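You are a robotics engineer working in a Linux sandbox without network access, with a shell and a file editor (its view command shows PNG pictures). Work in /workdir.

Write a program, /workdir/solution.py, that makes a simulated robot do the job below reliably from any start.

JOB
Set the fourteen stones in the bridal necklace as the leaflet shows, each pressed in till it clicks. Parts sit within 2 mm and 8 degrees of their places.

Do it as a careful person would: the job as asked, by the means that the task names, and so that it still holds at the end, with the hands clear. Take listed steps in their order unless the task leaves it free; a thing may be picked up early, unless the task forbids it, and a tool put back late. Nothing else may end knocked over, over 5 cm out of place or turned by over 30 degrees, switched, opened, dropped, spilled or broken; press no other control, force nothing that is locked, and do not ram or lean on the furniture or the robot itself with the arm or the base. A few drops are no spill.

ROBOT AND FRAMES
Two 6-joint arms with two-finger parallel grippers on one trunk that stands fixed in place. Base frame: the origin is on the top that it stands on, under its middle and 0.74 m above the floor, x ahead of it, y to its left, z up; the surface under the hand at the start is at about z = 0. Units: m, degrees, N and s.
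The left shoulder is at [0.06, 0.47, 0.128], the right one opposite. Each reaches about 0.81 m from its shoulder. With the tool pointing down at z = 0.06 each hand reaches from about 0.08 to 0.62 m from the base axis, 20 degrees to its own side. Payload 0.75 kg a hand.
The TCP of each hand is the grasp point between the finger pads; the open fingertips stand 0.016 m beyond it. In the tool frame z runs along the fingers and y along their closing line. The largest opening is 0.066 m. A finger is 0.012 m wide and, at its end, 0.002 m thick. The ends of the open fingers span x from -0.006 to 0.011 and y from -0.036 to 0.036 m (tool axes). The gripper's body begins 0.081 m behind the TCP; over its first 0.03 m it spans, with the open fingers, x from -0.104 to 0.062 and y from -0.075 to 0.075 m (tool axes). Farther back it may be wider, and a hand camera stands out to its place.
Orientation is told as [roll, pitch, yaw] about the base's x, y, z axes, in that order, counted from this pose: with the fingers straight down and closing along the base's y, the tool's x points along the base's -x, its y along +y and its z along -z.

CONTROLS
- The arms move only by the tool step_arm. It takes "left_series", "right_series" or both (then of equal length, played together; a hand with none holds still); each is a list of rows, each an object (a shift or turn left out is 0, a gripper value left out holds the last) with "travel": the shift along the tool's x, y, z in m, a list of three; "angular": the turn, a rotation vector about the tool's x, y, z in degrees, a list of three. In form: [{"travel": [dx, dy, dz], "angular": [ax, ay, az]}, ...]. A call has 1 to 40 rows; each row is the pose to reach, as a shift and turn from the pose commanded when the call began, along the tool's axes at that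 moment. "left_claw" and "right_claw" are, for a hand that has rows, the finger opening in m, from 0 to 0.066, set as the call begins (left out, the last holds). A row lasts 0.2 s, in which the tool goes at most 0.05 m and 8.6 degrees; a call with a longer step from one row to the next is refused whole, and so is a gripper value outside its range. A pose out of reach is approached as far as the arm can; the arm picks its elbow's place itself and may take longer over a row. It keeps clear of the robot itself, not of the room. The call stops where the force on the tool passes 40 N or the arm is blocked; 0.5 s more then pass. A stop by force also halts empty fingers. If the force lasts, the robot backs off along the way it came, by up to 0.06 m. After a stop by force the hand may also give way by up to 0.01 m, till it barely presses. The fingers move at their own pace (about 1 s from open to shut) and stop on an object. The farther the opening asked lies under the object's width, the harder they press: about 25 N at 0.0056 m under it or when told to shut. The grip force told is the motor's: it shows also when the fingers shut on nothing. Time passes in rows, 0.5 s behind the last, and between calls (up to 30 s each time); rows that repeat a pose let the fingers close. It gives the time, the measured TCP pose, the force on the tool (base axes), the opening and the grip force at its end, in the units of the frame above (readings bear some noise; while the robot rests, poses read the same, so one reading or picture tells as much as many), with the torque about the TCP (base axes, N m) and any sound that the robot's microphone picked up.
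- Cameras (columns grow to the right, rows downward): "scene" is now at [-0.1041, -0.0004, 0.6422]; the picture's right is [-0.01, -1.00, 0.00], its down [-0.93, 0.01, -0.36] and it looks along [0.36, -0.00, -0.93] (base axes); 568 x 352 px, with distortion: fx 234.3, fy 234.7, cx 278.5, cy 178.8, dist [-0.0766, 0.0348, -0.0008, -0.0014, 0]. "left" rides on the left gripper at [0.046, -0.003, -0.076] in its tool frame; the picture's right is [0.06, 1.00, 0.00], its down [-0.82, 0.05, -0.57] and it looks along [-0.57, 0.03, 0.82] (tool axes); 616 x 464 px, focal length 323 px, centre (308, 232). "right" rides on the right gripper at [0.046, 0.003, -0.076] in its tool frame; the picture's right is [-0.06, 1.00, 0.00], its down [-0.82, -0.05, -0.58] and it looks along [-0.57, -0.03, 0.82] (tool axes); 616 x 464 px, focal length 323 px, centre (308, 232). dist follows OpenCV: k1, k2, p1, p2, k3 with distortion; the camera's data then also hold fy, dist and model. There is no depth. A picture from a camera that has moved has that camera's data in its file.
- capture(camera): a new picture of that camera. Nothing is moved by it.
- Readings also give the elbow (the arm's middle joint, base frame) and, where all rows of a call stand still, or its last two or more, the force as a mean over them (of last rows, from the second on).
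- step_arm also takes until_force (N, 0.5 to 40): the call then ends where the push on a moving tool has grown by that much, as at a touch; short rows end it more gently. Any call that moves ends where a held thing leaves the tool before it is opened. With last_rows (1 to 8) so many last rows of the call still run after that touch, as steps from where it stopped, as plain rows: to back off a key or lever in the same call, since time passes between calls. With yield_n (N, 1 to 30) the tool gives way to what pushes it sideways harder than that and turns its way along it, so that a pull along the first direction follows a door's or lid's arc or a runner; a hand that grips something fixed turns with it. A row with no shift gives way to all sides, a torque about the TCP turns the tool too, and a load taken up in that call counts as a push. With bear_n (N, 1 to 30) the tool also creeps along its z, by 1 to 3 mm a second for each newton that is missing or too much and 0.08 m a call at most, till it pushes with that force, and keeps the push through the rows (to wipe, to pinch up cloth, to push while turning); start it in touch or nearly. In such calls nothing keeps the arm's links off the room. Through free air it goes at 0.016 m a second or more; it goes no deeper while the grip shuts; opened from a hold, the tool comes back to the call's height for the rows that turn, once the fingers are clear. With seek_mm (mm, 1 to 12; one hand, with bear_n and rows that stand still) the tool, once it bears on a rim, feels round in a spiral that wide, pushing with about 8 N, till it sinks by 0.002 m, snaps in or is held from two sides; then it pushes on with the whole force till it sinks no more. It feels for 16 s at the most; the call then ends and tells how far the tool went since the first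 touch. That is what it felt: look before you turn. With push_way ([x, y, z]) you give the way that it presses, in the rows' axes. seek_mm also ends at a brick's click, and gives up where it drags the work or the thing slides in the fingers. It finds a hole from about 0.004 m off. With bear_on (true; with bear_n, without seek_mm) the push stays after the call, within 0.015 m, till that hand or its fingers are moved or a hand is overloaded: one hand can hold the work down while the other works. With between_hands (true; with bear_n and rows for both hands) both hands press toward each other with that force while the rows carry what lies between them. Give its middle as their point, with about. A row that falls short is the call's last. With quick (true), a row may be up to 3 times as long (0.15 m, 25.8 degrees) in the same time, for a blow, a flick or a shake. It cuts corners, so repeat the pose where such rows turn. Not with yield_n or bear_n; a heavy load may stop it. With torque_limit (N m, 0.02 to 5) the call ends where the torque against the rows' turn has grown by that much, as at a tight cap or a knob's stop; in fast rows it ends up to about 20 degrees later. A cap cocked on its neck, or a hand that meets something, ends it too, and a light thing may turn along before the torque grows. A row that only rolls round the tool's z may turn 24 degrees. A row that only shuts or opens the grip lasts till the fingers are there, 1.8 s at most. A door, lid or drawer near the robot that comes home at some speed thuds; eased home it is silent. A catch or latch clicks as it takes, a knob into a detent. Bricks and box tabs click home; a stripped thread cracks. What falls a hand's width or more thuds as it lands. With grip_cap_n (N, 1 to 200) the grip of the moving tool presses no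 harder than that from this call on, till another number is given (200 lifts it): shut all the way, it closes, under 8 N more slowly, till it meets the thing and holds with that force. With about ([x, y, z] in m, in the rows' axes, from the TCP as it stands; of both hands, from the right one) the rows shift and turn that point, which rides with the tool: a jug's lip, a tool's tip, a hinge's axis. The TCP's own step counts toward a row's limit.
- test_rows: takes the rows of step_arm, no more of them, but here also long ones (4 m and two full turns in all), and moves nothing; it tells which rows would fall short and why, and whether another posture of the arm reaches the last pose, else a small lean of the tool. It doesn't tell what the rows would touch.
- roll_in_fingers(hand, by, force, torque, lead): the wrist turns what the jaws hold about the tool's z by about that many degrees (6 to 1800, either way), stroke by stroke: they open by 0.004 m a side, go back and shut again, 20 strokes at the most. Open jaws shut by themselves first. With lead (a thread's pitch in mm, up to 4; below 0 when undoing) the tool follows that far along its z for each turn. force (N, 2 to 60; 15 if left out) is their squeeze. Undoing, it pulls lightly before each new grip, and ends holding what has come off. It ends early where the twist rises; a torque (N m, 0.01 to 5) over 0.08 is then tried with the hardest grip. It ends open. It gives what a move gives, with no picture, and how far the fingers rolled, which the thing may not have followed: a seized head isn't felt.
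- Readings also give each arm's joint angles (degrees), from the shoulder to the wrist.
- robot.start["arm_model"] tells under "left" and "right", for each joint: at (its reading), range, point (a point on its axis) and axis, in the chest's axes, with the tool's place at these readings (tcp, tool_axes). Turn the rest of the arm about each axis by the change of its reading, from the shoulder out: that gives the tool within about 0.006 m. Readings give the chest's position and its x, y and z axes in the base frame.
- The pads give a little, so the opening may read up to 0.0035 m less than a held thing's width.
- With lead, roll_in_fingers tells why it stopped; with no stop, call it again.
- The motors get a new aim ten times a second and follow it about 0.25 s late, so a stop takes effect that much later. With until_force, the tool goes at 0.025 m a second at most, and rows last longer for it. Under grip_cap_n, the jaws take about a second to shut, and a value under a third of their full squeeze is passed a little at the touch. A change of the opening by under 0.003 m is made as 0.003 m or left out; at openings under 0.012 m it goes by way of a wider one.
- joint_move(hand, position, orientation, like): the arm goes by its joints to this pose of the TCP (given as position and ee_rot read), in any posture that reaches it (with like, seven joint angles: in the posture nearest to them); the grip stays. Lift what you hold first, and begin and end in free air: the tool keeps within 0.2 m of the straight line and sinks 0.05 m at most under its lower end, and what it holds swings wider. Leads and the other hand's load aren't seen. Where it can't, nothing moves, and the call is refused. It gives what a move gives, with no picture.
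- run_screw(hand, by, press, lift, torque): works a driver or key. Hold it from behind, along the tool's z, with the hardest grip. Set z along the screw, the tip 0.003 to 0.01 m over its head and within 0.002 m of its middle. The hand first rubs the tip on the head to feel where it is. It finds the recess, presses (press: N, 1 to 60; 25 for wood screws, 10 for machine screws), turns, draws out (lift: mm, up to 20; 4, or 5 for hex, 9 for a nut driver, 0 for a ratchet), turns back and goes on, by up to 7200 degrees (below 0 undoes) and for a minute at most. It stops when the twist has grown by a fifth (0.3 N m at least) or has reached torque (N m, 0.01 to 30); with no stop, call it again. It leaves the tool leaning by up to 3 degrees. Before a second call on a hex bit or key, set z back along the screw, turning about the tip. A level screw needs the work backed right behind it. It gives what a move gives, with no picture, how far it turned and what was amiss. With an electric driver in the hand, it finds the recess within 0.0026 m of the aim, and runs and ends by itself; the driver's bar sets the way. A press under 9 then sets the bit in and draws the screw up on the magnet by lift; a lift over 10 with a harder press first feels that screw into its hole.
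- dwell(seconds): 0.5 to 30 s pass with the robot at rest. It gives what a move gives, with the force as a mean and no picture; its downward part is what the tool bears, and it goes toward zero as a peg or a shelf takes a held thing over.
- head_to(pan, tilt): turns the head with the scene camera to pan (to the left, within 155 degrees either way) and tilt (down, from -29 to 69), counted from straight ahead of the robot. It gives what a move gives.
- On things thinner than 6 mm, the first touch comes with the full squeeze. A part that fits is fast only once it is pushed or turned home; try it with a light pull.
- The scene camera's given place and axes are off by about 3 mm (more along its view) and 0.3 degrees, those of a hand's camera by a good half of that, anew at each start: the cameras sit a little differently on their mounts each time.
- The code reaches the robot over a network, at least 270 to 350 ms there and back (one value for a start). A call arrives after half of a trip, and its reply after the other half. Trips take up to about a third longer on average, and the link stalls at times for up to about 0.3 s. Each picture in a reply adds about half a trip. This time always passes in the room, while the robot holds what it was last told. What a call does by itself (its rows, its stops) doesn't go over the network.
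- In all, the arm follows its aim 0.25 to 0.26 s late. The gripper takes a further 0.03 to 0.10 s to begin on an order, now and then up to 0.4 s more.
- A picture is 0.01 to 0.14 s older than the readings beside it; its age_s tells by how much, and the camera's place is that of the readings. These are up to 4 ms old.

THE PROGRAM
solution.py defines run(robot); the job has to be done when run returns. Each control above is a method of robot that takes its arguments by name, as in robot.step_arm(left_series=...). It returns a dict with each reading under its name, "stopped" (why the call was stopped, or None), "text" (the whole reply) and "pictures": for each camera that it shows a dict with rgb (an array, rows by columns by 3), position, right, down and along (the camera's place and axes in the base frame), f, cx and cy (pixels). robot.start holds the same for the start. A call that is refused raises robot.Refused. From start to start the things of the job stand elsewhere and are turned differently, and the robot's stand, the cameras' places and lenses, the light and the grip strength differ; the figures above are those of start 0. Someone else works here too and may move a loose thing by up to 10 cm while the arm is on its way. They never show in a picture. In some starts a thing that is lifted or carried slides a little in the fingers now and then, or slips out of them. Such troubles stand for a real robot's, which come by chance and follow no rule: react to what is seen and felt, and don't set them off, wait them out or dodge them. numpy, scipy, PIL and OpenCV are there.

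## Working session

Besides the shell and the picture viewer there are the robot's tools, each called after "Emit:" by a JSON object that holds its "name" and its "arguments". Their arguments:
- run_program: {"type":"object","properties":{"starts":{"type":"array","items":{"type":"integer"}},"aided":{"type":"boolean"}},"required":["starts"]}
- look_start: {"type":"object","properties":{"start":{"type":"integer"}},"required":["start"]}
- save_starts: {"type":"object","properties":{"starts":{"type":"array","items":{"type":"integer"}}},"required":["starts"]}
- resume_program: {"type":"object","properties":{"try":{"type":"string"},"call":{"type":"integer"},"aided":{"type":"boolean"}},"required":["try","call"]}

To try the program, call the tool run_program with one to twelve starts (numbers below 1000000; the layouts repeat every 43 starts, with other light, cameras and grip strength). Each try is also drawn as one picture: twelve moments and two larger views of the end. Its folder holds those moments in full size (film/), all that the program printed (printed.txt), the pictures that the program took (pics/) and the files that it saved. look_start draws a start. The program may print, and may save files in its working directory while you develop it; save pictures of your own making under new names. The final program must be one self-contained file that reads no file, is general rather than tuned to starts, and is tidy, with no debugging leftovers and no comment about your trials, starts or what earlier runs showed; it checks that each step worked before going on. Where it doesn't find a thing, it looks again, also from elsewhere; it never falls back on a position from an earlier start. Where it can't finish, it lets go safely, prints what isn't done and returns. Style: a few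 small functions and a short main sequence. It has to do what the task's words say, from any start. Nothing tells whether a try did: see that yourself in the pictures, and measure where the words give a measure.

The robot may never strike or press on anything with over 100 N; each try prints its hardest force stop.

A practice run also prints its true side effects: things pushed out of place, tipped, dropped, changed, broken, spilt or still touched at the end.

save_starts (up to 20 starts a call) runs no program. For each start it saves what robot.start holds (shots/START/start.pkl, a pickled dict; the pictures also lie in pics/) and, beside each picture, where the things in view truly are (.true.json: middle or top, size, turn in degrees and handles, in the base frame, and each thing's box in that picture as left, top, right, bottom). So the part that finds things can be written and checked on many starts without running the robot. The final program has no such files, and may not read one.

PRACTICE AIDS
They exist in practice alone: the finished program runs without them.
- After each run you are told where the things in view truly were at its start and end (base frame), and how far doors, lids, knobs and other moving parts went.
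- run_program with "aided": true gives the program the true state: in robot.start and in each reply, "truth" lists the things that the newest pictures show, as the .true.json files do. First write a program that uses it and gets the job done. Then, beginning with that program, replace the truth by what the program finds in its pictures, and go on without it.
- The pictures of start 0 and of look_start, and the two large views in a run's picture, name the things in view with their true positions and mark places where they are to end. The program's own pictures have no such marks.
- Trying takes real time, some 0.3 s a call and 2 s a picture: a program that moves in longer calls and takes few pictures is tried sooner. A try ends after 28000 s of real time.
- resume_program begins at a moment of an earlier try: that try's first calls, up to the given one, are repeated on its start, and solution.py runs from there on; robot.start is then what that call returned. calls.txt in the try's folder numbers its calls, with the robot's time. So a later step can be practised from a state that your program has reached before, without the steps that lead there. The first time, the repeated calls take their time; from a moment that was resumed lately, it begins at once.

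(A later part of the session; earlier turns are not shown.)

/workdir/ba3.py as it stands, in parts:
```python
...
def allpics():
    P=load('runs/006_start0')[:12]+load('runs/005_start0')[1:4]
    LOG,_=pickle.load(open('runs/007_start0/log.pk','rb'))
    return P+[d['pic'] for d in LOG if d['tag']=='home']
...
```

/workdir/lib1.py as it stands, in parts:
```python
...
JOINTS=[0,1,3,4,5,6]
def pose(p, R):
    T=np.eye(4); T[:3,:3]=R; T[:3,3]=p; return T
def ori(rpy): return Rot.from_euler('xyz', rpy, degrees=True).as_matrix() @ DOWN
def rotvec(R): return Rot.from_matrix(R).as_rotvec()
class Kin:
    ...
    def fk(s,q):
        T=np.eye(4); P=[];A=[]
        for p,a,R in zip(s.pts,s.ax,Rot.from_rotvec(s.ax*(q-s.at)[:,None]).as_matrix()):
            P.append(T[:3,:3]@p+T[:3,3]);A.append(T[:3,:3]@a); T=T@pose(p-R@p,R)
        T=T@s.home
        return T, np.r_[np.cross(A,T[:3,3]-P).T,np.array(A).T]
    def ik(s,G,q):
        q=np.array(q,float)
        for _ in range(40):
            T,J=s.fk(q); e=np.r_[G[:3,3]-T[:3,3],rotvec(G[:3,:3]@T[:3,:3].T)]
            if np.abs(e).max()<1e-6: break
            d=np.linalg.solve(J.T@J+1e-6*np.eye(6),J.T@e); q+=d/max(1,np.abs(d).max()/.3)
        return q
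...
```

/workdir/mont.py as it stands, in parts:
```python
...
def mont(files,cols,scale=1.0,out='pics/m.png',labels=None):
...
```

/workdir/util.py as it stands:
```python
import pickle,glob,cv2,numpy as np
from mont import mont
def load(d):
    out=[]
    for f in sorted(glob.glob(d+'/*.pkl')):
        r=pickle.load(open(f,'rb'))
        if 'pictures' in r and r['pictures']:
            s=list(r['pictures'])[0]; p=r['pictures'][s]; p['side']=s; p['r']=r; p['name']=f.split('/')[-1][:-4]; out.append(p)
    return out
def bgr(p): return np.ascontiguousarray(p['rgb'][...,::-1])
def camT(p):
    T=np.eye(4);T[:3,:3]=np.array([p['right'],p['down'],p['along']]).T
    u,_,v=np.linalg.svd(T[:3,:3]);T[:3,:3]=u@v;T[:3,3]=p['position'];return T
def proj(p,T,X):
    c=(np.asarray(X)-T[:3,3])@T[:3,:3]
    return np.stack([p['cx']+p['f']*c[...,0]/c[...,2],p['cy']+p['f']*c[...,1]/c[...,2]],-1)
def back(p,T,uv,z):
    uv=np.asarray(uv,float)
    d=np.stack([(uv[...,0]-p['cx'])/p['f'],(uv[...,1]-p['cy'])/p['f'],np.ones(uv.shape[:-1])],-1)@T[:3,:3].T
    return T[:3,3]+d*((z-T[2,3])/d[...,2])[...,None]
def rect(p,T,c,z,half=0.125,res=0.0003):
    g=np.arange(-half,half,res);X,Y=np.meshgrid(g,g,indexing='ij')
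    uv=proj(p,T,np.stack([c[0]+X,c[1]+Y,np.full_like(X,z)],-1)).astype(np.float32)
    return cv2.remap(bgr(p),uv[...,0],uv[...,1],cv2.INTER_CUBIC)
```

```bash
cd /workdir; cat runs/008*/printed.txt
```

```text
home 10.2 [-0.131  0.308 -0.621 -0.647  0.301 -0.394] [233.7  20.3  70.4] [1.  0.6 1. ]
dwell 11.5 [-0.108  0.227 -0.4   -0.71   0.033 -0.355] [233.7  20.3  70. ] [0.34 0.39 1.61]
dwell 12.9 [-0.108  0.227 -0.4   -0.71   0.033 -0.355] [233.7  20.3  70. ] [0.3  0.37 1.06]
dwell 14.3 [-0.095  0.301 -0.531 -0.744  0.184 -0.336] [233.7  20.3  70. ] [0.32 0.7  1.68]
dwell 15.7 [-0.095  0.301 -0.531 -0.744  0.184 -0.336] [233.7  20.3  70. ] [0.39 0.58 1.48]
same 16.8 [-0.095  0.301 -0.531 -0.744  0.184 -0.336] [233.7  20.3  70. ] [0.4  0.52 1.29]
same 17.9 [-0.095  0.301 -0.531 -0.744  0.184 -0.336] [233.7  20.3  70. ] [0.09 0.74 1.35]
same 19.0 [-0.095  0.301 -0.531 -0.744  0.184 -0.336] [233.7  20.3  70. ] [0.58 0.54 1.7 ]
same 20.2 [-0.085  0.294 -0.518 -0.744  0.178 -0.325] [233.6  20.3  70. ] [-0.01  0.69  1.18]
dwell 24.2 [-0.085  0.294 -0.518 -0.744  0.178 -0.325] [233.6  20.3  70. ] [0.27 0.48 1.25]
dwell 28.1 [-0.085  0.294 -0.518 -0.744  0.178 -0.325] [233.6  20.3  70. ] [0.39 0.55 1.45]
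dwell 32.1 [-0.085  0.294 -0.518 -0.744  0.178 -0.325] [233.6  20.3  70. ] [0.33 0.65 1.19]
fine0 33.3 [-0.125  0.294 -0.518 -0.744  0.178 -0.325] [233.6  20.3  70. ] [0.1 0.5 1.7]
fine0 34.4 [-0.165  0.294 -0.518 -0.744  0.178 -0.325] [233.6  20.3  70. ] [ 0.6 -0.3  1.9]
fine0 35.5 [-0.205  0.294 -0.518 -0.744  0.178 -0.325] [233.6  20.3  70. ] [-0.3  1.8  2. ]
fine0 36.6 [-0.245  0.295 -0.519 -0.744  0.18  -0.225] [233.6  20.3  70. ] [0.1 0.9 1.3]
fine0 37.7 [-0.285  0.295 -0.519 -0.744  0.18  -0.225] [233.6  20.3  70. ] [-0.6  0.8  1.6]
fine0 38.9 [-0.372  0.287 -0.39  -0.648  0.092 -0.192] [233.6  20.   69.4] [0.9 1.6 0.7]
fine0 40.0 [-0.412  0.287 -0.39  -0.648  0.092 -0.192] [233.6  20.   69.4] [0.1 1.6 2. ]
fine0 41.1 [-0.456  0.266 -0.352 -0.648  0.075 -0.195] [233.6  19.9  69.4] [0.  0.2 2.1]
fine0 42.2 [-0.371  0.243 -0.055 -0.715 -0.006  0.047] [232.4  19.2  68.1] [1.3 1.  1.7]
fine0 43.3 [-0.4    0.25  -0.011 -0.715 -0.059  0.058] [232.3  19.2  67.8] [-0.3 -1.9 -0.3]
fine0 44.4 [-0.43   0.243  0.002 -0.715 -0.065  0.069] [232.2  19.2  67.8] [-0.3 -2.5  0.7]
fine0 45.6 [-0.344  0.226  0.032 -0.715 -0.076  0.194] [231.1  19.5  67.8] [-0.4 -0.8  0.3]
fine0 46.6 [-0.384  0.226  0.032 -0.715 -0.076  0.194] [231.1  19.5  67.8] [ 0.  -1.1  0.4]
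fine0 47.8 [-0.424  0.226  0.032 -0.715 -0.076  0.194] [231.1  19.5  67.8] [-0.2 -1.3  1.9]
fine1 48.9 [-0.355  0.348 -0.114 -0.883  0.379  0.1  ] [230.7  18.5  67.1] [-0.9 -3.1  0.9]
fine1 50.0 [-0.355  0.308 -0.114 -0.883  0.379  0.1  ] [230.7  18.5  67.1] [-0.7 -2.7 -1. ]
fine1 51.1 [-0.362  0.509 -0.09  -0.854  0.336  0.089] [230.6  18.3  64.8] [-1.1 -4.4 -0.7]
fine1 52.2 [-0.362  0.469 -0.09  -0.854  0.336  0.089] [230.6  18.3  64.8] [-0.1 -3.7  0.5]
fine1 53.4 [-0.359  0.45  -0.128 -0.853  0.353  0.092] [230.6  18.4  64.8] [-1.1 -2.7  0.3]
fine1 54.5 [-0.359  0.41  -0.128 -0.853  0.353  0.092] [230.6  18.4  64.8] [-1.3 -2.1  0.5]
fine1 55.8 [-0.331  0.383 -0.073 -0.917  0.159  0.135] [230.7  18.8  64.4] [-1.1 -2.4  0.6]
fine1 57.0 [-0.331  0.343 -0.073 -0.917  0.159  0.135] [230.7  18.8  64.4] [-1.  -2.2  1.3]
fine1 58.1 [-0.344  0.295 -0.079 -0.883  0.078  0.116] [230.8  19.1  64.5] [ 0.3 -1.3  1.7]
fine1 59.2 [-0.357  0.343 -0.118 -0.884  0.029  0.103] [231.   19.3  63.9] [-0.1 -0.7  0.8]
fine1 60.4 [-0.363  0.277 -0.052 -0.85  -0.105  0.091] [231.   19.5  63.8] [0.5 1.6 1.3]
fine1 61.4 [-0.363  0.237 -0.052 -0.85  -0.105  0.091] [231.   19.5  63.8] [-0.3  0.3  1.2]
fine1 62.6 [-0.339  0.587 -0.152 -0.795  0.364  0.101] [230.1  18.1  60.8] [-1.5 -3.4 -0.4]
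fine1 63.7 [-0.343  0.526 -0.114 -0.795  0.348  0.097] [230.1  18.   60.8] [-1.  -3.4  0.3]
fine2 64.8 [-0.343  0.526 -0.154 -0.795  0.348  0.097] [230.1  18.   60.8] [-1.1 -3.5 -0.2]
fine2 65.9 [-0.343  0.526 -0.194 -0.795  0.348  0.097] [230.1  18.   60.8] [-0.4 -2.9  0.9]
fine2 67.0 [-0.343  0.526 -0.234 -0.795  0.348  0.097] [230.1  18.   60.8] [-1.4 -3.6  0.4]
fine2 68.2 [-0.343  0.526 -0.274 -0.795  0.348  0.097] [230.1  18.   60.8] [-1.2 -3.  -0.4]
fine2 69.3 [-0.343  0.526 -0.314 -0.795  0.348  0.097] [230.1  18.   60.8] [-1.9 -2.7 -0.3]
fine2 70.4 [-0.359  0.572 -0.439 -0.762  0.291  0.074] [230.3  18.5  60.8] [0.2 1.3 0.4]
fine2 71.5 [-0.327  0.471 -0.242 -0.791 -0.066  0.116] [230.2  18.8  60.5] [0.1 1.1 1.6]
fine2 72.7 [-0.327  0.471 -0.282 -0.791 -0.066  0.116] [230.2  18.8  60.5] [0.3 1.8 1.4]
fine2 73.8 [-0.327  0.471 -0.322 -0.791 -0.066  0.116] [230.2  18.8  60.5] [0.3 2.1 0.5]
fine2 75.0 [-0.376  0.558 -0.24  -0.763 -0.054  0.061] [230.3  18.   59.1] [0.6 1.8 0.6]
fine2 76.1 [-0.376  0.558 -0.28  -0.763 -0.054  0.061] [230.3  18.   59.1] [0.4 1.1 0.3]
fine2 77.3 [-0.334  0.519 -0.025 -0.899  0.068  0.037] [229.8  16.3  58. ] [-0.3 -1.2  0.7]
fine2 78.5 [-0.311  0.509 -0.066 -0.932  0.173  0.067] [229.6  16.   58.1] [-0.1 -2.5 -0.2]
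fine2 79.5 [-0.311  0.509 -0.106 -0.932  0.173  0.067] [229.6  16.   58.1] [-1.1 -2.2 -0.2]
fine3 80.7 [-0.288  0.537 -0.171 -0.825  0.499  0.13 ] [228.4  15.5  58.2] [-1.1 -3.8 -0.4]
fine3 81.9 [-0.288  0.537 -0.171 -0.945  0.499  0.13 ] [228.4  15.5  58.2] [-0.2 -3.2  1.3]
fine3 83.0 [-0.292  0.538 -0.095 -1.065  0.421  0.128] [228.4  15.4  57.8] [-1.1 -5.1  0.1]
fine3 84.2 [-0.287  0.611 -0.21  -0.825  0.372  0.146] [227.4  16.4  57.7] [-0.2 -1.1  1. ]
fine3 85.4 [-0.277  0.604 -0.197 -0.944  0.367  0.157] [227.3  16.4  57.7] [ 0.2 -0.1  0.4]
fine3 86.5 [-0.277  0.604 -0.197 -1.064  0.367  0.157] [227.3  16.4  57.7] [ 0.  -2.4  0.5]
fine3 87.8 [-0.277  0.604 -0.197 -1.184  0.367  0.157] [227.3  16.4  57.7] [ 0.  -2.9  0.4]
fine3 88.9 [-0.28   0.56  -0.082 -0.914  0.111  0.061] [226.2  17.2  57.5] [-0.2 -0.7  0.5]
fine3 90.0 [-0.274  0.601 -0.157 -1.031  0.144  0.167] [226.2  17.4  57.5] [0.6 0.2 0.9]
fine3 91.1 [-0.274  0.601 -0.157 -1.151  0.144  0.167] [226.2  17.4  57.5] [0.8 0.3 0.4]
fine3 92.2 [-0.266  0.598 -0.186 -1.014  0.368  0.111] [225.1  17.1  57.7] [-0.1 -2.5  0.2]
fine3 93.4 [-0.266  0.598 -0.186 -1.134  0.368  0.112] [225.1  17.1  57.7] [-0.6 -0.4  0.2]
fine3 94.5 [-0.29   0.578 -0.114 -0.828  0.035  0.089] [224.2  18.3  57.5] [0.6 1.8 0.4]
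fine3 95.6 [-0.29   0.578 -0.114 -0.948  0.035  0.089] [224.2  18.3  57.5] [0.7 0.2 0. ]
fine4 96.7 [-0.29   0.578 -0.114 -0.948 -0.005  0.089] [224.2  18.3  57.5] [1.6 1.4 0.6]
fine4 97.9 [-0.29   0.578 -0.114 -0.948 -0.045  0.089] [224.2  18.3  57.5] [0.7 0.7 0.2]
fine4 99.1 [-0.29   0.578 -0.114 -0.948 -0.085  0.089] [224.2  18.3  57.5] [0.8 1.3 0.9]
fine4 100.2 [-0.29   0.578 -0.114 -0.948 -0.125  0.089] [224.2  18.3  57.5] [0.3 0.3 0.8]
fine4 101.3 [-0.29   0.578 -0.114 -0.948 -0.165  0.089] [224.2  18.3  57.5] [1.3 1.1 0.6]
fine4 102.5 [-0.29   0.578 -0.114 -0.948 -0.205  0.089] [224.2  18.3  57.5] [0.6 1.5 1. ]
fine4 103.7 [-0.29   0.578 -0.114 -0.948 -0.245  0.089] [224.2  18.3  57.5] [-0.2  0.8  0.7]
fine4 105.0 [-0.303  0.654 -0.167 -0.829  0.58   0.04 ] [223.   15.7  57.2] [-1.5 -3.8  0. ]
fine4 106.1 [-0.289  0.707 -0.251 -0.825  0.254  0.056] [223.3  17.   57.1] [0.4 1.2 0.4]
fine4 107.3 [-0.285  0.728 -0.289 -0.825  0.231  0.06 ] [223.3  17.1  57.1] [ 0.5  0.7 -0.3]
fine4 108.4 [-0.285  0.728 -0.289 -0.825  0.191  0.06 ] [223.3  17.1  57.1] [0.6 0.8 0. ]
fine4 109.5 [-0.289  0.707 -0.251 -0.825  0.134  0.056] [223.3  17.   57.1] [0.9 1.3 0.1]
fine4 110.6 [-0.289  0.707 -0.251 -0.825  0.094  0.056] [223.3  17.   57.1] [0.6 0.6 0.6]
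fine4 111.9 [-0.292  0.686 -0.214 -0.825  0.038  0.052] [223.3  16.9  57.1] [ 0.2 -0.8  0.3]
rep 114.5 [ 0.287  1.027 -0.622 -0.79   0.598  0.061] [230.   19.7  63.9] [1.5 3.2 0.1]
rep 116.9 [ 0.255  0.969 -0.284 -0.792  0.317  0.033] [230.1  19.1  62.7] [0.4 3.3 0.6]
rep 119.5 [ 0.263  0.92  -0.452 -0.82   0.313  0.046] [230.4  19.9  64. ] [1.  2.9 0.3]
rep 122.1 [ 0.272  0.861 -0.505 -0.787  0.33   0.046] [230.3  20.2  64.8] [-0.5  2.5  1.1]
rep 124.5 [ 0.279  0.949 -0.484 -0.854  0.41   0.069] [230.3  19.7  63.9] [-0.2  2.6  0.1]
rep 126.9 [ 0.292  0.967 -0.733 -0.819  0.546  0.071] [230.3  20.4  65. ] [0.2 2.8 1.3]
slow 130.6 [ 0.27   0.892 -0.403 -0.819  0.293  0.153] [230.3  19.8  64. ] [1.  2.8 0.9]
slow 134.2 [ 0.261  0.799 -0.806 -0.848  0.567  0.144] [230.8  20.7  66.9] [0.8 2.4 2. ]
slow 137.8 [ 0.264  0.819 -0.568 -0.848  0.309  0.151] [230.7  20.5  65.5] [0.5 2.3 0.8]
slow 141.7 [ 0.261  0.818 -0.349 -0.852  0.407  0.151] [230.3  19.2  64.4] [1.7 3.2 1.3]
slow 145.3 [ 0.25   0.75  -0.66  -0.848  0.47   0.135] [230.8  20.4  66.6] [0.8 2.6 1.4]
slow 149.0 [ 0.252  0.872 -0.582 -0.819  0.492  0.133] [230.5  19.9  65.1] [1.7 2.4 0.9]
```

```bash
cd /workdir; cat > an2.py <<'E'
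from ba3 import *
from lib1 import *
th,Ts=pickle.load(open('ba3.pk','rb'));P=allpics()
LOG,S=pickle.load(open('runs/007_start0/log.pk','rb'))
K=Kin(S,'right')
D=[]
for p,T in list(zip(P,Ts))[:12]:
    r=p['r']['read'];Tr=pose(r['right_position'],ori(r['right_ee_rot']));q=K.ik(Tr,np.radians(r['right_joint angles'])[JOINTS])
    T=T.copy();T[:3,3]=T[:3,3]/1000+[.3226,.02,0];M=np.linalg.inv(Tr)@camT(p);D.append((q,np.radians(r['right_joint angles'])[JOINTS],M,T,camT(p)))
    print(M[:3,3]*1000,np.degrees(rotvec(M[:3,:3])))
def res(x):
    o=[]
    for q,qr,M,T,C in D:
        A=K.fk(qr+x[:6]*.01)[0]@np.linalg.inv(K.fk(qr)[0])@C@pose(x[6:9]*.001,Rot.from_rotvec(x[9:12]*.01).as_matrix())
        # compare at the point the camera looks at
        c=np.array([0,0,.15,1]);o.append(np.r_[((A@c)-(T@c))[:3]*1000,np.degrees(rotvec(A[:3,:3]@T[:3,:3].T))])
    return np.array(o)
r=least_squares(lambda x:np.r_[(res(x)/[.3,.3,.3,.15,.15,.15]).ravel(),x[:6]/4,x[6:9]/1.5,x[9:]/.3],np.zeros(12))
print(np.degrees(r.x[:6]*.01),r.x[6:9],np.degrees(r.x[9:]*.01));print(res(r.x))
E
python3 an2.py
```

```text
[ 46.12   3.23 -74.76] [-26.84 -28.54  90.07]
[ 45.88   3.17 -75.14] [-26.87 -28.52  90.07]
[ 45.8   2.8 -74.8] [-26.96 -28.52  90.11]
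[ 46.24   3.24 -75.15] [-26.97 -28.54  90.06]
[ 45.8    3.27 -74.87] [-26.95 -28.53  90.09]
[ 45.68   2.91 -74.9 ] [-27.02 -28.55  90.06]
[ 45.64   3.45 -74.74] [-26.83 -28.5   90.03]
[ 45.69   3.05 -74.74] [-26.93 -28.42  90.1 ]
[ 45.82   3.29 -75.03] [-26.89 -28.54  90.08]
[ 45.82   3.23 -74.53] [-26.95 -28.57  90.06]
[ 46.01   2.91 -75.  ] [-26.92 -28.56  90.02]
[ 45.59   3.09 -74.79] [-26.83 -28.45  90.06]
[ 0.98 -0.13 -0.05 -1.51 -0.72  3.49] [-0.15  0.91 -2.41] [-0.09  0.1   0.1 ]
[[-0.32  0.18  0.49 -0.09  0.02  0.07]
 [-0.04 -0.16  0.22 -0.07 -0.03  0.04]
 [ 0.34  0.03  0.2  -0.04 -0.05  0.06]
 [-0.21 -0.17  0.01 -0.08  0.15 -0.01]
 [-0.3  -0.34  0.12 -0.07 -0.03  0.09]
 [ 0.64 -0.01  0.48 -0.19  0.02 -0.01]
 [ 0.09  0.62  0.42 -0.03 -0.13  0.06]
 [ 0.29 -0.15 -0.67  0.13 -0.1   0.02]
 [ 0.16  0.24  0.12  0.05  0.09  0.04]
 [-0.04  0.11 -0.35  0.06  0.1  -0.03]
 [-0.06  0.11 -0.33 -0.06 -0.11 -0.05]
 [-0.02 -0.07 -0.69 -0.01 -0.24  0.05]]
```

```bash
cd /workdir; cat > an3.py <<'E'
from ba3 import *
from lib1 import *
P=allpics()
ims=[]
for i in (8,14):
    p=P[i];im=bgr(p).astype(np.float32);im=(255*(im/255)**.55).astype(np.uint8)
    side=p['side'];S=pickle.load(open('shots/0/start.pkl','rb'))
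    M=np.linalg.inv(pose(S[side+'_position'],ori(S[side+'_ee_rot'])))@camT(S['pictures'][side]);print(M)
    w=.066 if i==8 else .03
    im=cv2.resize(im,None,fx=2.5,fy=2.5,interpolation=cv2.INTER_CUBIC)
    for s in(-1,1):
        for X,c in [([.006,s*w/2,.016],(0,0,255)),([-.006,s*w/2,.016],(0,255,0)),([0,s*w/2,0],(255,0,0)),([0.011,s*w/2,0],(255,0,255))]:
            u=proj(p,M,np.array(X));cv2.circle(im,tuple(int(v) for v in (u+.5)*2.5),2,c,-1)
    ims.append(im[300:])
mont(ims,1)
E
python3 an3.py
```

```text
[[-0.06 -0.82 -0.57  0.05]
 [ 1.   -0.05 -0.03  0.  ]
 [-0.   -0.58  0.82 -0.08]
 [ 0.    0.    0.    1.  ]]
[[ 0.06 -0.82 -0.57  0.05]
 [ 1.    0.05  0.04 -0.  ]
 [-0.   -0.58  0.82 -0.08]
 [ 0.    0.    0.    1.  ]]
```

View /workdir/pics/m.png

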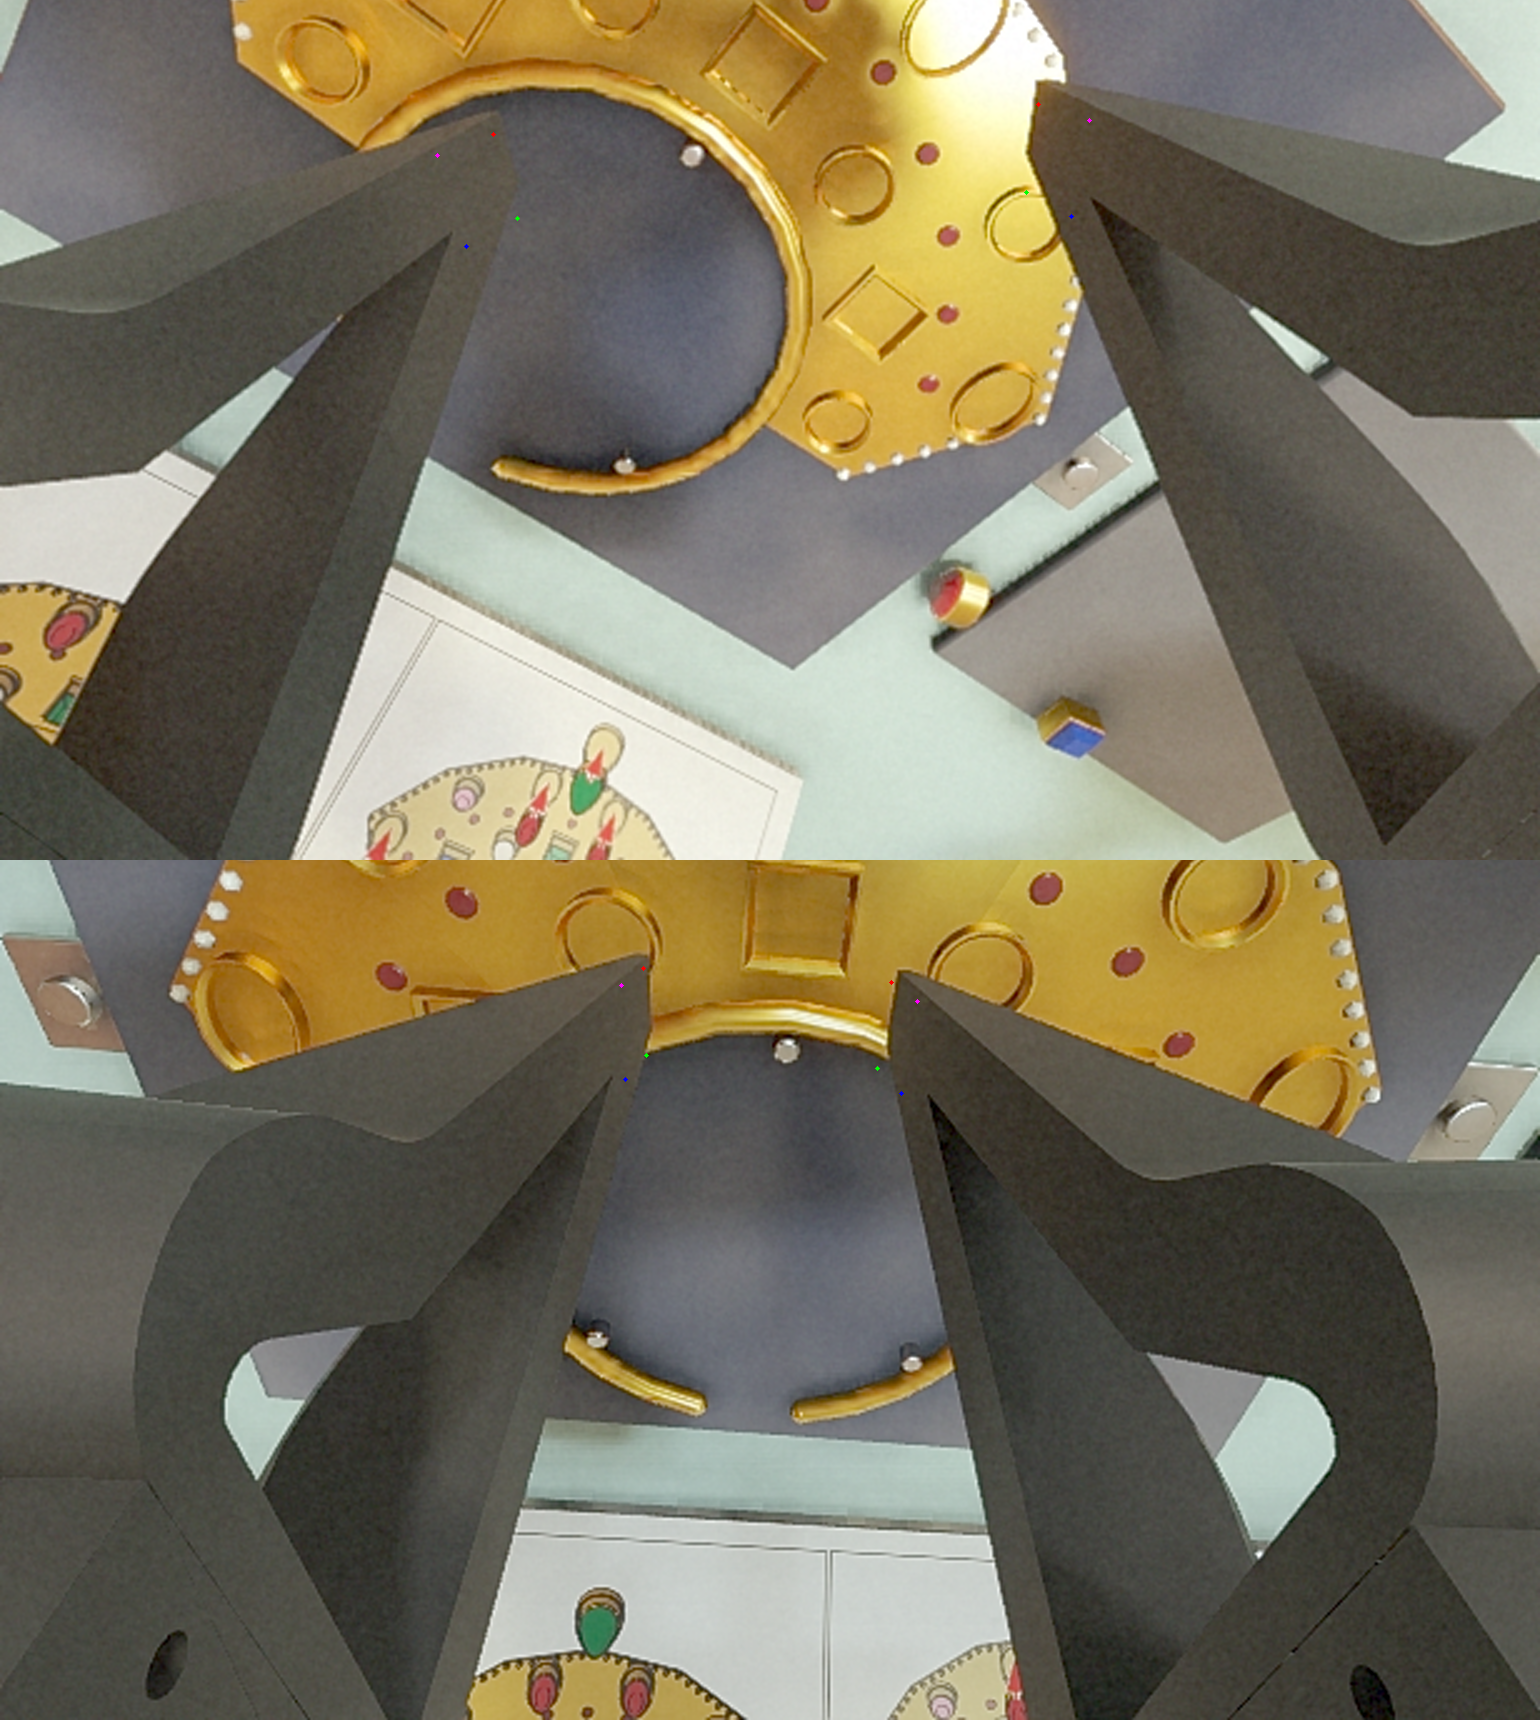

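```bash
cd /workdir; cat > lib2.py <<'E'
import numpy as np, cv2, pickle
from scipy.spatial.transform import Rotation as Rot
from scipy.optimize import least_squares
np.set_printoptions(precision=2,suppress=True,linewidth=200)
# millimetres, radians
DOWN = np.diag([-1., 1., -1.])
JOINTS=[0,1,3,4,5,6]
inv=np.linalg.inv
def pose(p=(0,0,0), R=np.eye(3)):
    T=np.eye(4); T[:3,:3]=R; T[:3,3]=p; return T
def rot(v): return Rot.from_rotvec(v).as_matrix()
def ori(rpy): return Rot.from_euler('xyz', rpy, degrees=True).as_matrix() @ DOWN
def rotvec(R): return Rot.from_matrix(R).as_rotvec()
def apply(T,X): return np.asarray(X)@T[:3,:3].T+T[:3,3]
def unit(v): return v/np.linalg.norm(v,axis=-1,keepdims=True)
def polar(r,deg): a=np.radians(deg); return np.stack([-r*np.cos(a),r*np.sin(a)],-1)
def camT(p): return pose(np.array(p['position'])*1000,Rot.from_matrix(np.array([p['right'],p['down'],p['along']]).T).as_matrix())
def proj(p,T,X):
    c=(np.asarray(X)-T[:3,3])@T[:3,:3]
    return c[...,:2]/np.maximum(c[...,2:],1)*p['f']+[p['cx'],p['cy']]
def back(p,T,uv,z):
    uv=np.asarray(uv,float)
    d=np.concatenate([(uv-[p['cx'],p['cy']])/p['f'],np.ones(uv.shape[:-1]+(1,))],-1)@T[:3,:3].T
    return T[:3,3]+d*((z-T[2,3])/d[...,2])[...,None]
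def finger_mask(p,M,w):
    m=np.zeros(p['rgb'].shape[:2],np.uint8)
    for s in(-1,1):
        X=np.array([[9,w/2-1,16],[-4,w/2-1,16],[-22,w/2-1,-70],[10,w/2+70,-70],[20,w/2+50,-30],[14,w/2+14,-15]])*[1,s,1]
        u=proj(p,M,X);cv2.fillConvexPoly(m,cv2.convexHull(u.astype(np.int32)),1)
    return m>0
def along(c,n):
    a,b=c[:-1,None],c[1:,None];X=a+(b-a)*np.linspace(.1,.9,n)[:,None];d=unit(b-a)+0*X
    return X.reshape(-1,2),np.stack([-d[...,1],d[...,0]],-1).reshape(-1,2)
def contour(cam):
    X=[];N=[];K=[]
    def add(p,z,n,k): X.append(np.c_[p,np.broadcast_to(z,len(p))]);N.append(n);K.append(np.broadcast_to(k,len(p)))
    p,n=along(polar(np.array([58,85.6,122,122,122,122,122,122,122,85.6,58]),[-87.8,-87.8,-66,-44,-22,0,22,44,66,87.8,87.8]),14)
    far=((cam[:2]-p)*n).sum(1)<0;add(p[far],15.2,n[far],0)
    for side,ang in((-1,np.linspace(-160,160,60)),(1,np.r_[95:160:12j,-95:-160:12j])):
        r=np.c_[polar(1,ang),0*ang];c=r*54.45+[0,0,16.8];n=unit(np.cross(np.cross(r,[0,0,1]),c-cam));n*=np.sign((n*r).sum(1))[:,None]*side
        c=c+2.3*n;add(c[:,:2],c[:,2],r[:,:2]*side,0)
    u=polar(1,np.arange(0,360,45))
    for c in polar(90,np.arange(-65,66,13)): add(c+2.6*u,15.05,-u,1)
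    for c in [(-48.7,0),(30.7,37.1),(30.7,-37.1),(-142.9,16.3),(-142.9,-16.3)]: add(c+2.15*u,17.5,u,0)
    p,n=along(np.array([[-165,-126.5],[-165,126.5],[68.3,126.5],[68.3,-126.5],[-165,-126.5]]),20)
    far=((cam[:2]-p)*n).sum(1)<0;add(p[far],12,-n[far],2)
    return np.concatenate(X),np.concatenate(N),np.concatenate(K)
def measure(p,im,T,rng):
    X,N,K=contour(T[:3,3]);N=np.c_[N,0*K];uv=proj(p,T,X);tn=proj(p,T,X+np.cross(N,[0,0,.1]))-uv;n=unit(np.c_[tn[:,1],-tn[:,0]])
    n*=np.sign(((proj(p,T,X+N*.1)-uv)*n).sum(1))[:,None]
    s=np.arange(-rng-4,rng+4.01,.5);q=(uv[:,None]+n[:,None]*s[:,None]).astype(np.float32)
    v=cv2.remap(im,q[...,0],q[...,1],cv2.INTER_LINEAR,borderValue=(np.nan,)*3)
    ch=v@np.float32([.3,.59,.11]);W=v.shape[1];sl=lambda d:slice(8+d,W-8+d)
    g=ch[:,sl(-1)]-ch[:,sl(1)];ins=v[:,sl(-4)];outs=v[:,sl(7)];near=v[:,sl(4)];ins2=v[:,sl(-8)]
    gold=(ins[...,0]>80)&(ins[...,0]>=ins[...,2]-8)
    navy=(outs.max(-1)<140)&(outs[...,2]>.75*outs[...,1])&(outs[...,2]>.6*outs[...,0])
    ok=np.choose(K[:,None],[gold&navy,gold&(near[...,0]>near[...,1]+10)&(near[...,2]>.5*near[...,1]),(ins2[...,1]>ins2[...,0]+5)&(ins2[...,1]>90)&navy])
    g=np.nan_to_num(g);ok[:,1:-1]&=(g[:,1:-1]>=g[:,2:])&(g[:,1:-1]>=g[:,:-2]);ok[:,[0,-1]]=False
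    k=np.argmax(g*ok*(1-.3*np.abs(s[8:-8])/rng),1).clip(1,g.shape[1]-2);i=np.arange(len(k))
    a,b,c=g[i,k-1],g[i,k],g[i,k+1];good=ok[i,k]&(b>8)
    off=s[8:-8][k]+.25*(a-c)/(a-2*b+c-1e-9)
    return X[good],(uv+n*off[:,None])[good],n[good]
def nudge(T,x): return T@pose([0,0,100])@pose(x[:3],rot(x[3:]/57.3))@pose([0,0,-100])
def track(p,T0,mask,rngs,sig):
    im=cv2.GaussianBlur(p['rgb'].astype(np.float32),(0,0),.6);im[mask]=np.nan;x=np.zeros(6)
    for rng in rngs:
        X,m,n=measure(p,im,nudge(T0,x),rng)
        f=lambda x:((proj(p,nudge(T0,x),X)-m)*n).sum(1)
        r0=f(x);J=np.array([(f(x+e*1e-3)-r0)*1e3 for e in np.eye(6)]).T;d=np.zeros(6);s=max(.5,rng/4)
        for k in range(8):
            r=r0+J@d;w=1/(s*s+r*r)/2;H=(J.T*w)@J+np.diag(1/np.square(sig));d=-np.linalg.solve(H,(J.T*w)@r0+x/np.square(sig))
        x=x+d
    return nudge(T0,x),int((np.abs(r)<1).sum()),x
class Kin:
    def __init__(s, start, side):
        m=start['arm_model'][side]; chest=np.array(start['chest position'])
        s.at=np.radians(m['at'])[JOINTS]; s.pts=(np.array(m['point'])[JOINTS]+chest)*1000
        s.ax=unit(np.array(m['axis'])[JOINTS])
        s.lim=np.radians(m['range'])[JOINTS]
        s.home=pose((np.array(m['tcp'])+chest)*1000, Rot.from_matrix(np.array(m['tool_axes']).T).as_matrix())
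    def fkj(s,q):
        T=np.eye(4); P=[];A=[]
        for p,a,R in zip(s.pts,s.ax,rot(s.ax*(q-s.at)[:,None])):
            P.append(T[:3,:3]@p+T[:3,3]);A.append(T[:3,:3]@a); T=T@pose(p-R@p,R)
        T=T@s.home
        return T, np.r_[np.cross(A,T[:3,3]-P).T,np.array(A).T*100]
    def fk(s,q): return s.fkj(q)[0]
    def ik(s,G,q,damp=0):
        q0=np.array(q,float);q=q0.copy()
        for _ in range(40):
            T,J=s.fkj(q); e=np.r_[G[:3,3]-T[:3,3],100*rotvec(G[:3,:3]@T[:3,:3].T)]
            d=np.linalg.solve(J.T@J+(damp+1)*np.eye(6),J.T@e+damp*(q0-q)); q+=d/max(1,np.abs(d).max()/.3)
            if np.abs(d).max()<1e-6: break
        return q
LOG=[]
def dump(robot): pickle.dump((LOG,{k:v for k,v in robot.start.items()}),open('log.pk','wb'))
class Arm(Kin):
    def __init__(s, robot, side):
        super().__init__(robot.start,side)
        s.robot, s.side = robot, side; s.dq=np.zeros(6)
        s.read(robot.start); s.qc=s.q.copy(); s.M=inv(s.T)@camT(robot.start['pictures'][side]);s.M0=s.M.copy()
    def read(s, r):
        s.r = r
        s.T=pose(np.array(r[s.side+'_position'])*1000,ori(r[s.side+'_ee_rot']))
        s.q=s.ik(s.T,np.radians(r[s.side+'_joint angles'])[JOINTS],1e4)
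        s.F=np.array(r.get(s.side+'_mean force',r[s.side+'_ft_force']))
        s.open = r[s.side+'_opening']*1000
        return r
    def tool(s): return s.fk(s.q+s.dq)
    def play(s,qs,claw=None,**kw):
        I=inv(s.fk(s.qc)); rows=[]
        for q in qs:
            D=I@s.fk(q); rows.append(dict(travel=list(D[:3,3]/1000),angular=list(np.degrees(rotvec(D[:3,:3])))))
        a={s.side+'_series':rows}
        if claw is not None: a[s.side+'_claw']=claw/1000
        r=s.read(s.robot.step_arm(**a, **kw)); s.qc=np.array(qs[-1]); return r
    def goq(s,q,hold=0,step=25,**kw):
        A,B=s.fk(s.qc),s.fk(q)
        n=int(max(1,np.ceil(np.linalg.norm(A[:3,3]-B[:3,3])/step),np.ceil(np.degrees(np.abs(q-s.qc).max())/5.5)))
        qs=[s.qc+(q-s.qc)*k/n for k in range(1,n+1)]+[q]*hold
        for k in range(0,len(qs),40): r=s.play(qs[k:k+40],**kw)
        return r
    def solve(s,G):
        sg=1 if s.side=='left' else -1
        az=np.arctan2(G[1,3]-s.pts[0][1],G[0,3]-s.pts[0][0]);yaw=np.arctan2(-G[0,1],G[1,1])
        q0=np.array([-sg*az,.4,1.2,0,1.5,(sg*(yaw-az)+np.pi)%(2*np.pi)-np.pi])
        return s.ik(G,q0)-s.dq
    def go(s,G,**kw): return s.goq(s.solve(G),**kw)
    def rec(s,tag='',pic=False,**kw):
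        d=dict(tag=tag,qc=s.qc.copy(),q=s.q.copy(),dq=s.dq.copy(),M=s.M.copy(),M0=s.M0,F=s.F.copy(),T=s.T.copy(),tool=s.tool(),open=s.open,r={k:v for k,v in s.r.items() if k!='pictures'},side=s.side,**kw)
        if pic: c=s.robot.capture(camera=s.side); d['pic']=c['pictures'][s.side]; d['truth']=c.get('truth')
        LOG.append(d)
        return d
def at(x,y,z,yaw=0,pitch=0): return pose([x,y,z],Rot.from_euler('z',yaw,degrees=True).as_matrix()@ori([0,pitch,0]))
def calibrate(A,N,park=None):
    D=[];sg=1 if A.side=='left' else -1
    for x,y,z,yaw,pitch in [(-70,0,120,0,20),(-70,0,70,0,0),(-70,0,80,-70*sg,0),(-60,0,80,-150*sg,0),(-60,0,80,50*sg,0)]:
        A.go(N@at(x,y,z,yaw,pitch),claw=66,hold=2);d=A.rec('cal',True);p=d['pic']
        T,n,e=track(p,inv(N)@A.tool()@A.M,finger_mask(p,A.M,A.open),[25,20,15,10,8,6,4,3,2] if not D else [10,8,6,4,3,2],[10,10,10,4,4,4]);print('cal',n,e)
        D.append((A.q.copy(),N@T))
        def f(x):
            o=[]
            for q,T in D:
                E=inv(T@pose([0,0,120]))@A.fk(q+x[:6]/57.3)@pose(x[6:])@A.M0@pose([0,0,120]);o+=list(E[:3,3]/.4)+list(rotvec(E[:3,:3])*57.3/.15)
            return np.r_[o,x[:6]/2,x[6:]/1.3]
        r=least_squares(f,np.zeros(9));A.dq=r.x[:6]/57.3;A.M=pose(r.x[6:])@A.M0;print('   ',r.x,np.abs(r.fun).max())
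E
cat lib2.py > solution.py; cat >> solution.py <<'E'
def servo(A,G,tol=.7,n=8,**kw):
    q=A.solve(G);A.goq(q,hold=1,**kw)
    for k in range(n):
        e=G[:3,3]-A.tool()[:3,3]
        if np.abs(e).max()<tol: break
        A.goq(A.qc+(q-A.q),hold=1)
    print('servo',k,G[:3,3]-A.tool()[:3,3])
def run(robot):
    L=Arm(robot,'left'); R=Arm(robot,'right')
    L.go(at(270,350,200))
    N=pose([322.6,20,0]);A=R
    calibrate(A,N)
    for name,(x,y),yaw,slot in [('sq',(83,-333),137-90,polar(73,0)),('pearl',(216,-288),0,polar(73,-26)),('oval',(108,-90),-63+90,polar(107,-13))]:
        A.go(at(x,y,120,yaw),claw=34);A.rec('over',True)
        A.go(at(x,y,70,yaw));A.rec('over',True)
        c=np.array([x,y])+2.5*np.array([np.cos(np.radians(yaw)),np.sin(np.radians(yaw))])
        servo(A,at(*c,40,yaw));A.rec('near',True)
        off=A.qc-A.q
        for z in (30,24,20,16,12,8,4,0,-4):
            A.goq(A.solve(at(*c,z,yaw))+off);print(z,A.tool()[:3,3],A.F,A.r['stopped'])
        A.rec('touch',True);z0=A.tool()[2,3]
        for k in range(40):
            z+=1.5;A.goq(A.solve(at(*c,z,yaw))+off);print(z,A.tool()[:3,3],A.F)
            if A.tool()[2,3]>z0+3: break
        A.rec('pre',True)
        A.goq(A.qc,claw=0,hold=5);print(A.r['text']);A.rec('grip',True);zg=A.tool()[2,3]-z0;print('zg',zg)
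        A.go(at(*c,90,yaw));A.rec('lift',True)
        s=apply(N,[*slot,0])
        A.go(at(s[0]+2.5,s[1],90));A.go(at(s[0]+2.5,s[1],55));A.rec('slot',True)
        servo(A,at(s[0]+2.5,s[1],48));d=A.rec('slot',True);p=d['pic']
        T,n,e=track(p,inv(N)@A.tool()@A.M,finger_mask(p,A.M,A.open),[6,4,3,2],[2,2,2,.5,.5,.5]);print('track',n,e)
        off=A.qc-A.q
        for z in (42,38,34,30,26,22,18,10,0,-10,-20,-30):
            r=A.goq(A.solve(at(s[0]+2.5,s[1],z))+off);print(z,A.tool()[:3,3]-s,A.F,A.open,[(k,v) for k,v in r.items() if 'sound' in k or 'hear' in k],r['stopped'])
            if z in(26,-30): A.rec('down',True);print([t for t in r['truth'] if 'stone' in t['name'] and abs(t['centre'][1]*1000-s[1])<20] if isinstance(r['truth'],list) else r['truth'])
            if r['stopped']: break
        print(r['text'])
        A.go(at(s[0]+2.5,s[1],30));A.goq(A.qc,claw=24,hold=3);A.go(at(s[0],s[1],80));A.rec('after',True)
    dump(robot)
E
```

```text
(no output)
```

Emit:
{"name": "run_program", "arguments": {"starts": [0], "aided": true}}

```text
start 0: the program ran to its end; ended at 306 s after 227 calls; force stops 5, the hardest at 52 N; side effects: none; picture: runs/009_start0/film.png
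truly, at the start (base frame, m): green square stone middle [0.083, -0.333, 0.006], turned 137.0 degrees; blue square stone middle [0.353, 0.232, 0.012], turned -170.0 degrees; blue square stone middle [0.151, 0.378, 0.006], turned 114.0 degrees; white pearl stone middle [0.216, -0.288, 0.006], turned 180.0 degrees; white pearl stone middle [0.417, -0.175, 0.006], turned -2.0 degrees; white pearl stone middle [0.205, 0.375, 0.006], turned 145.0 degrees; white pearl stone middle [0.115, 0.055, 0.006], turned -139.0 degrees; pink round stone middle [0.251, -0.156, 0.006], turned 133.0 degrees; pink round stone middle [0.06, -0.1, 0.006], turned 158.0 degrees; red oval stone middle [0.108, -0.09, 0.006], turned -63.0 degrees; red oval stone middle [0.338, 0.165, 0.007], turned 18.0 degrees; red oval stone middle [0.325, -0.124, 0.006], turned 47.0 degrees; red oval stone middle [0.07, 0.236, 0.006], turned -120.0 degrees; green pear stone middle [0.263, -0.372, 0.01], turned 79.0 degrees; bridal necklace middle [0.273, 0.02, 0.015], turned -90.0 degrees; leaflet middle [0.541, -0.016, 0.133], turned -89.0 degrees
truly, at the end (base frame, m): green square stone middle [0.091, -0.341, 0.006], turned 137.0 degrees; blue square stone middle [0.353, 0.232, 0.012], turned -170.0 degrees; blue square stone middle [0.151, 0.378, 0.006], turned 114.0 degrees; white pearl stone middle [0.205, 0.375, 0.006], turned 145.0 degrees; white pearl stone middle [0.102, 0.062, 0.006], turned -156.0 degrees; pink round stone middle [0.251, -0.156, 0.006], turned 133.0 degrees; pink round stone middle [0.06, -0.1, 0.006], turned 158.0 degrees; red oval stone middle [0.037, 0.059, 0.007], turned -176.0 degrees; red oval stone middle [0.338, 0.165, 0.007], turned 18.0 degrees; red oval stone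 middle [0.325, -0.124, 0.006], turned 47.0 degrees; red oval stone middle [0.07, 0.236, 0.006], turned -120.0 degrees; green pear stone middle [0.263, -0.372, 0.01], turned 79.0 degrees; bridal necklace middle [0.273, 0.02, 0.015], turned -90.0 degrees; bead mat middle [0.281, 0.258, 0.003], turned -91.0 degrees; roller ball middle [0.19, 0.545, 0.018], turned 0.0 degrees; roller ball middle [0.19, 0.585, 0.018], turned 0.0 degrees
 24.7
right_joint angles: [81.2, 16.0, 0.0, 110.9, 1.2, 54.7, 52.2]
right_elbow: [0.0822, -0.3319, 0.4001]
right joints allow a turn about the tool's z of: [120.0, -220.0]
chest position: [0.0001, -0.0, 0.1281]
chest axes: [[1.0, 0.0, 0.0], [0.0, 1.0, 0.0], [0.0, 0.0, 1.0]]
head pan, tilt: [-0.4, 68.8]
hardest press of base, trunk or arm so far: 49 N
stops so far: 6, the hardest at 52 N
zg 4.742041190226416
servo 7 [ 1.92 -0.57  1.08]
track 36 [ 0.17 -0.23 -0.42 -0.12  0.22 -0.  ]
42 [ 1.83  1.25 46.17] [ 1.3  4.4 -0.3] 12.4 [] None
38 [ 1.73  0.8  43.7 ] [1.6 3.2 0.1] 12.4 [] None
34 [ 1.62  0.59 41.39] [0.6 2.4 0.1] 12.4 [] None
30 [ 2.12  0.57 39.62] [0.9 2.3 0.8] 12.4 [] None
26 [ 2.42  0.27 37.62] [0.8 2.7 5.6] 12.4 [] None
[{'name': 'white pearl stone', 'centre': [0.257, -0.012, 0.021], 'size': [0.014, 0.014, 0.012], 'yaw': 144.0, 'tilt': 90, 'foot_top_z': [0.013, 0.03]}, {'name': 'red oval stone', 'centre': [0.219, -0.003, 0.021], 'size': [0.014, 0.021, 0.012], 'yaw': -88.0, 'tilt': 1, 'foot_top_z': [0.015, 0.028]}]
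22 [ 2.6   0.46 37.51] [-1.  1. 10.] 12.4 [] None
18 [ 2.58  0.46 37.45] [-0.6 -1.2 13.2] 12.4 [] None
10 [ 2.38  0.21 36.36] [-2.8 -3.9 18.1] 12.6 [('heard', 'snap')] None
0 [ 2.35  0.2  36.37] [ -5.5 -11.1  29.7] 12.6 [] None
-10 [ 2.44  0.21 35.37] [1.  1.4 4.2] 12.7 [] stopped in row 1 (right hand): the force on the tool passed its limit at 45 N (the readings are from after the stop); the commanded pose is now the measured one
time: 299.2
left_position: [0.2692, 0.3502, 0.1986]
left_ee_rot: [-0.6, 0.0, 0.0]
left_ft_force: [-0.4, 0.6, 0.2]
left_wrist_torque: [0.04, 0.0, 0.03]
left_opening: 0.066
left_finger_force: 0.1
left_joint angles: [29.3, -22.3, 0.0, 118.0, 0.6, 84.0, 29.2]
left_elbow: [0.0091, 0.4988, 0.4279]
right_position: [0.2233, -0.0077, 0.0334]
right_ee_rot: [2.0, 0.5, 2.1]
right_ft_force: [1.0, 1.4, 4.2]
right_wrist_torque: [-0.18, 0.13, 0.02]
right_opening: 0.0127
right_finger_force: 24.9
right_joint angles: [70.0, 31.9, 0.0, 81.4, 1.4, 65.1, 67.3]
right_elbow: [0.1312, -0.274, 0.351]
right joints allow a turn about the tool's z of: [100.0, -240.0]
chest position: [0.0001, -0.0, 0.1281]
chest axes: [[1.0, 0.0, 0.0], [0.0, 1.0, 0.0], [0.0, 0.0, 1.0]]
head pan, tilt: [-0.4, 68.8]
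hardest press of base, trunk or arm so far: 49 N
stops so far: 7, the hardest at 52 N
stopped in row 1 (right hand): the force on the tool passed its limit at 45 N (the readings are from after the stop); the commanded pose is now the measured one
```

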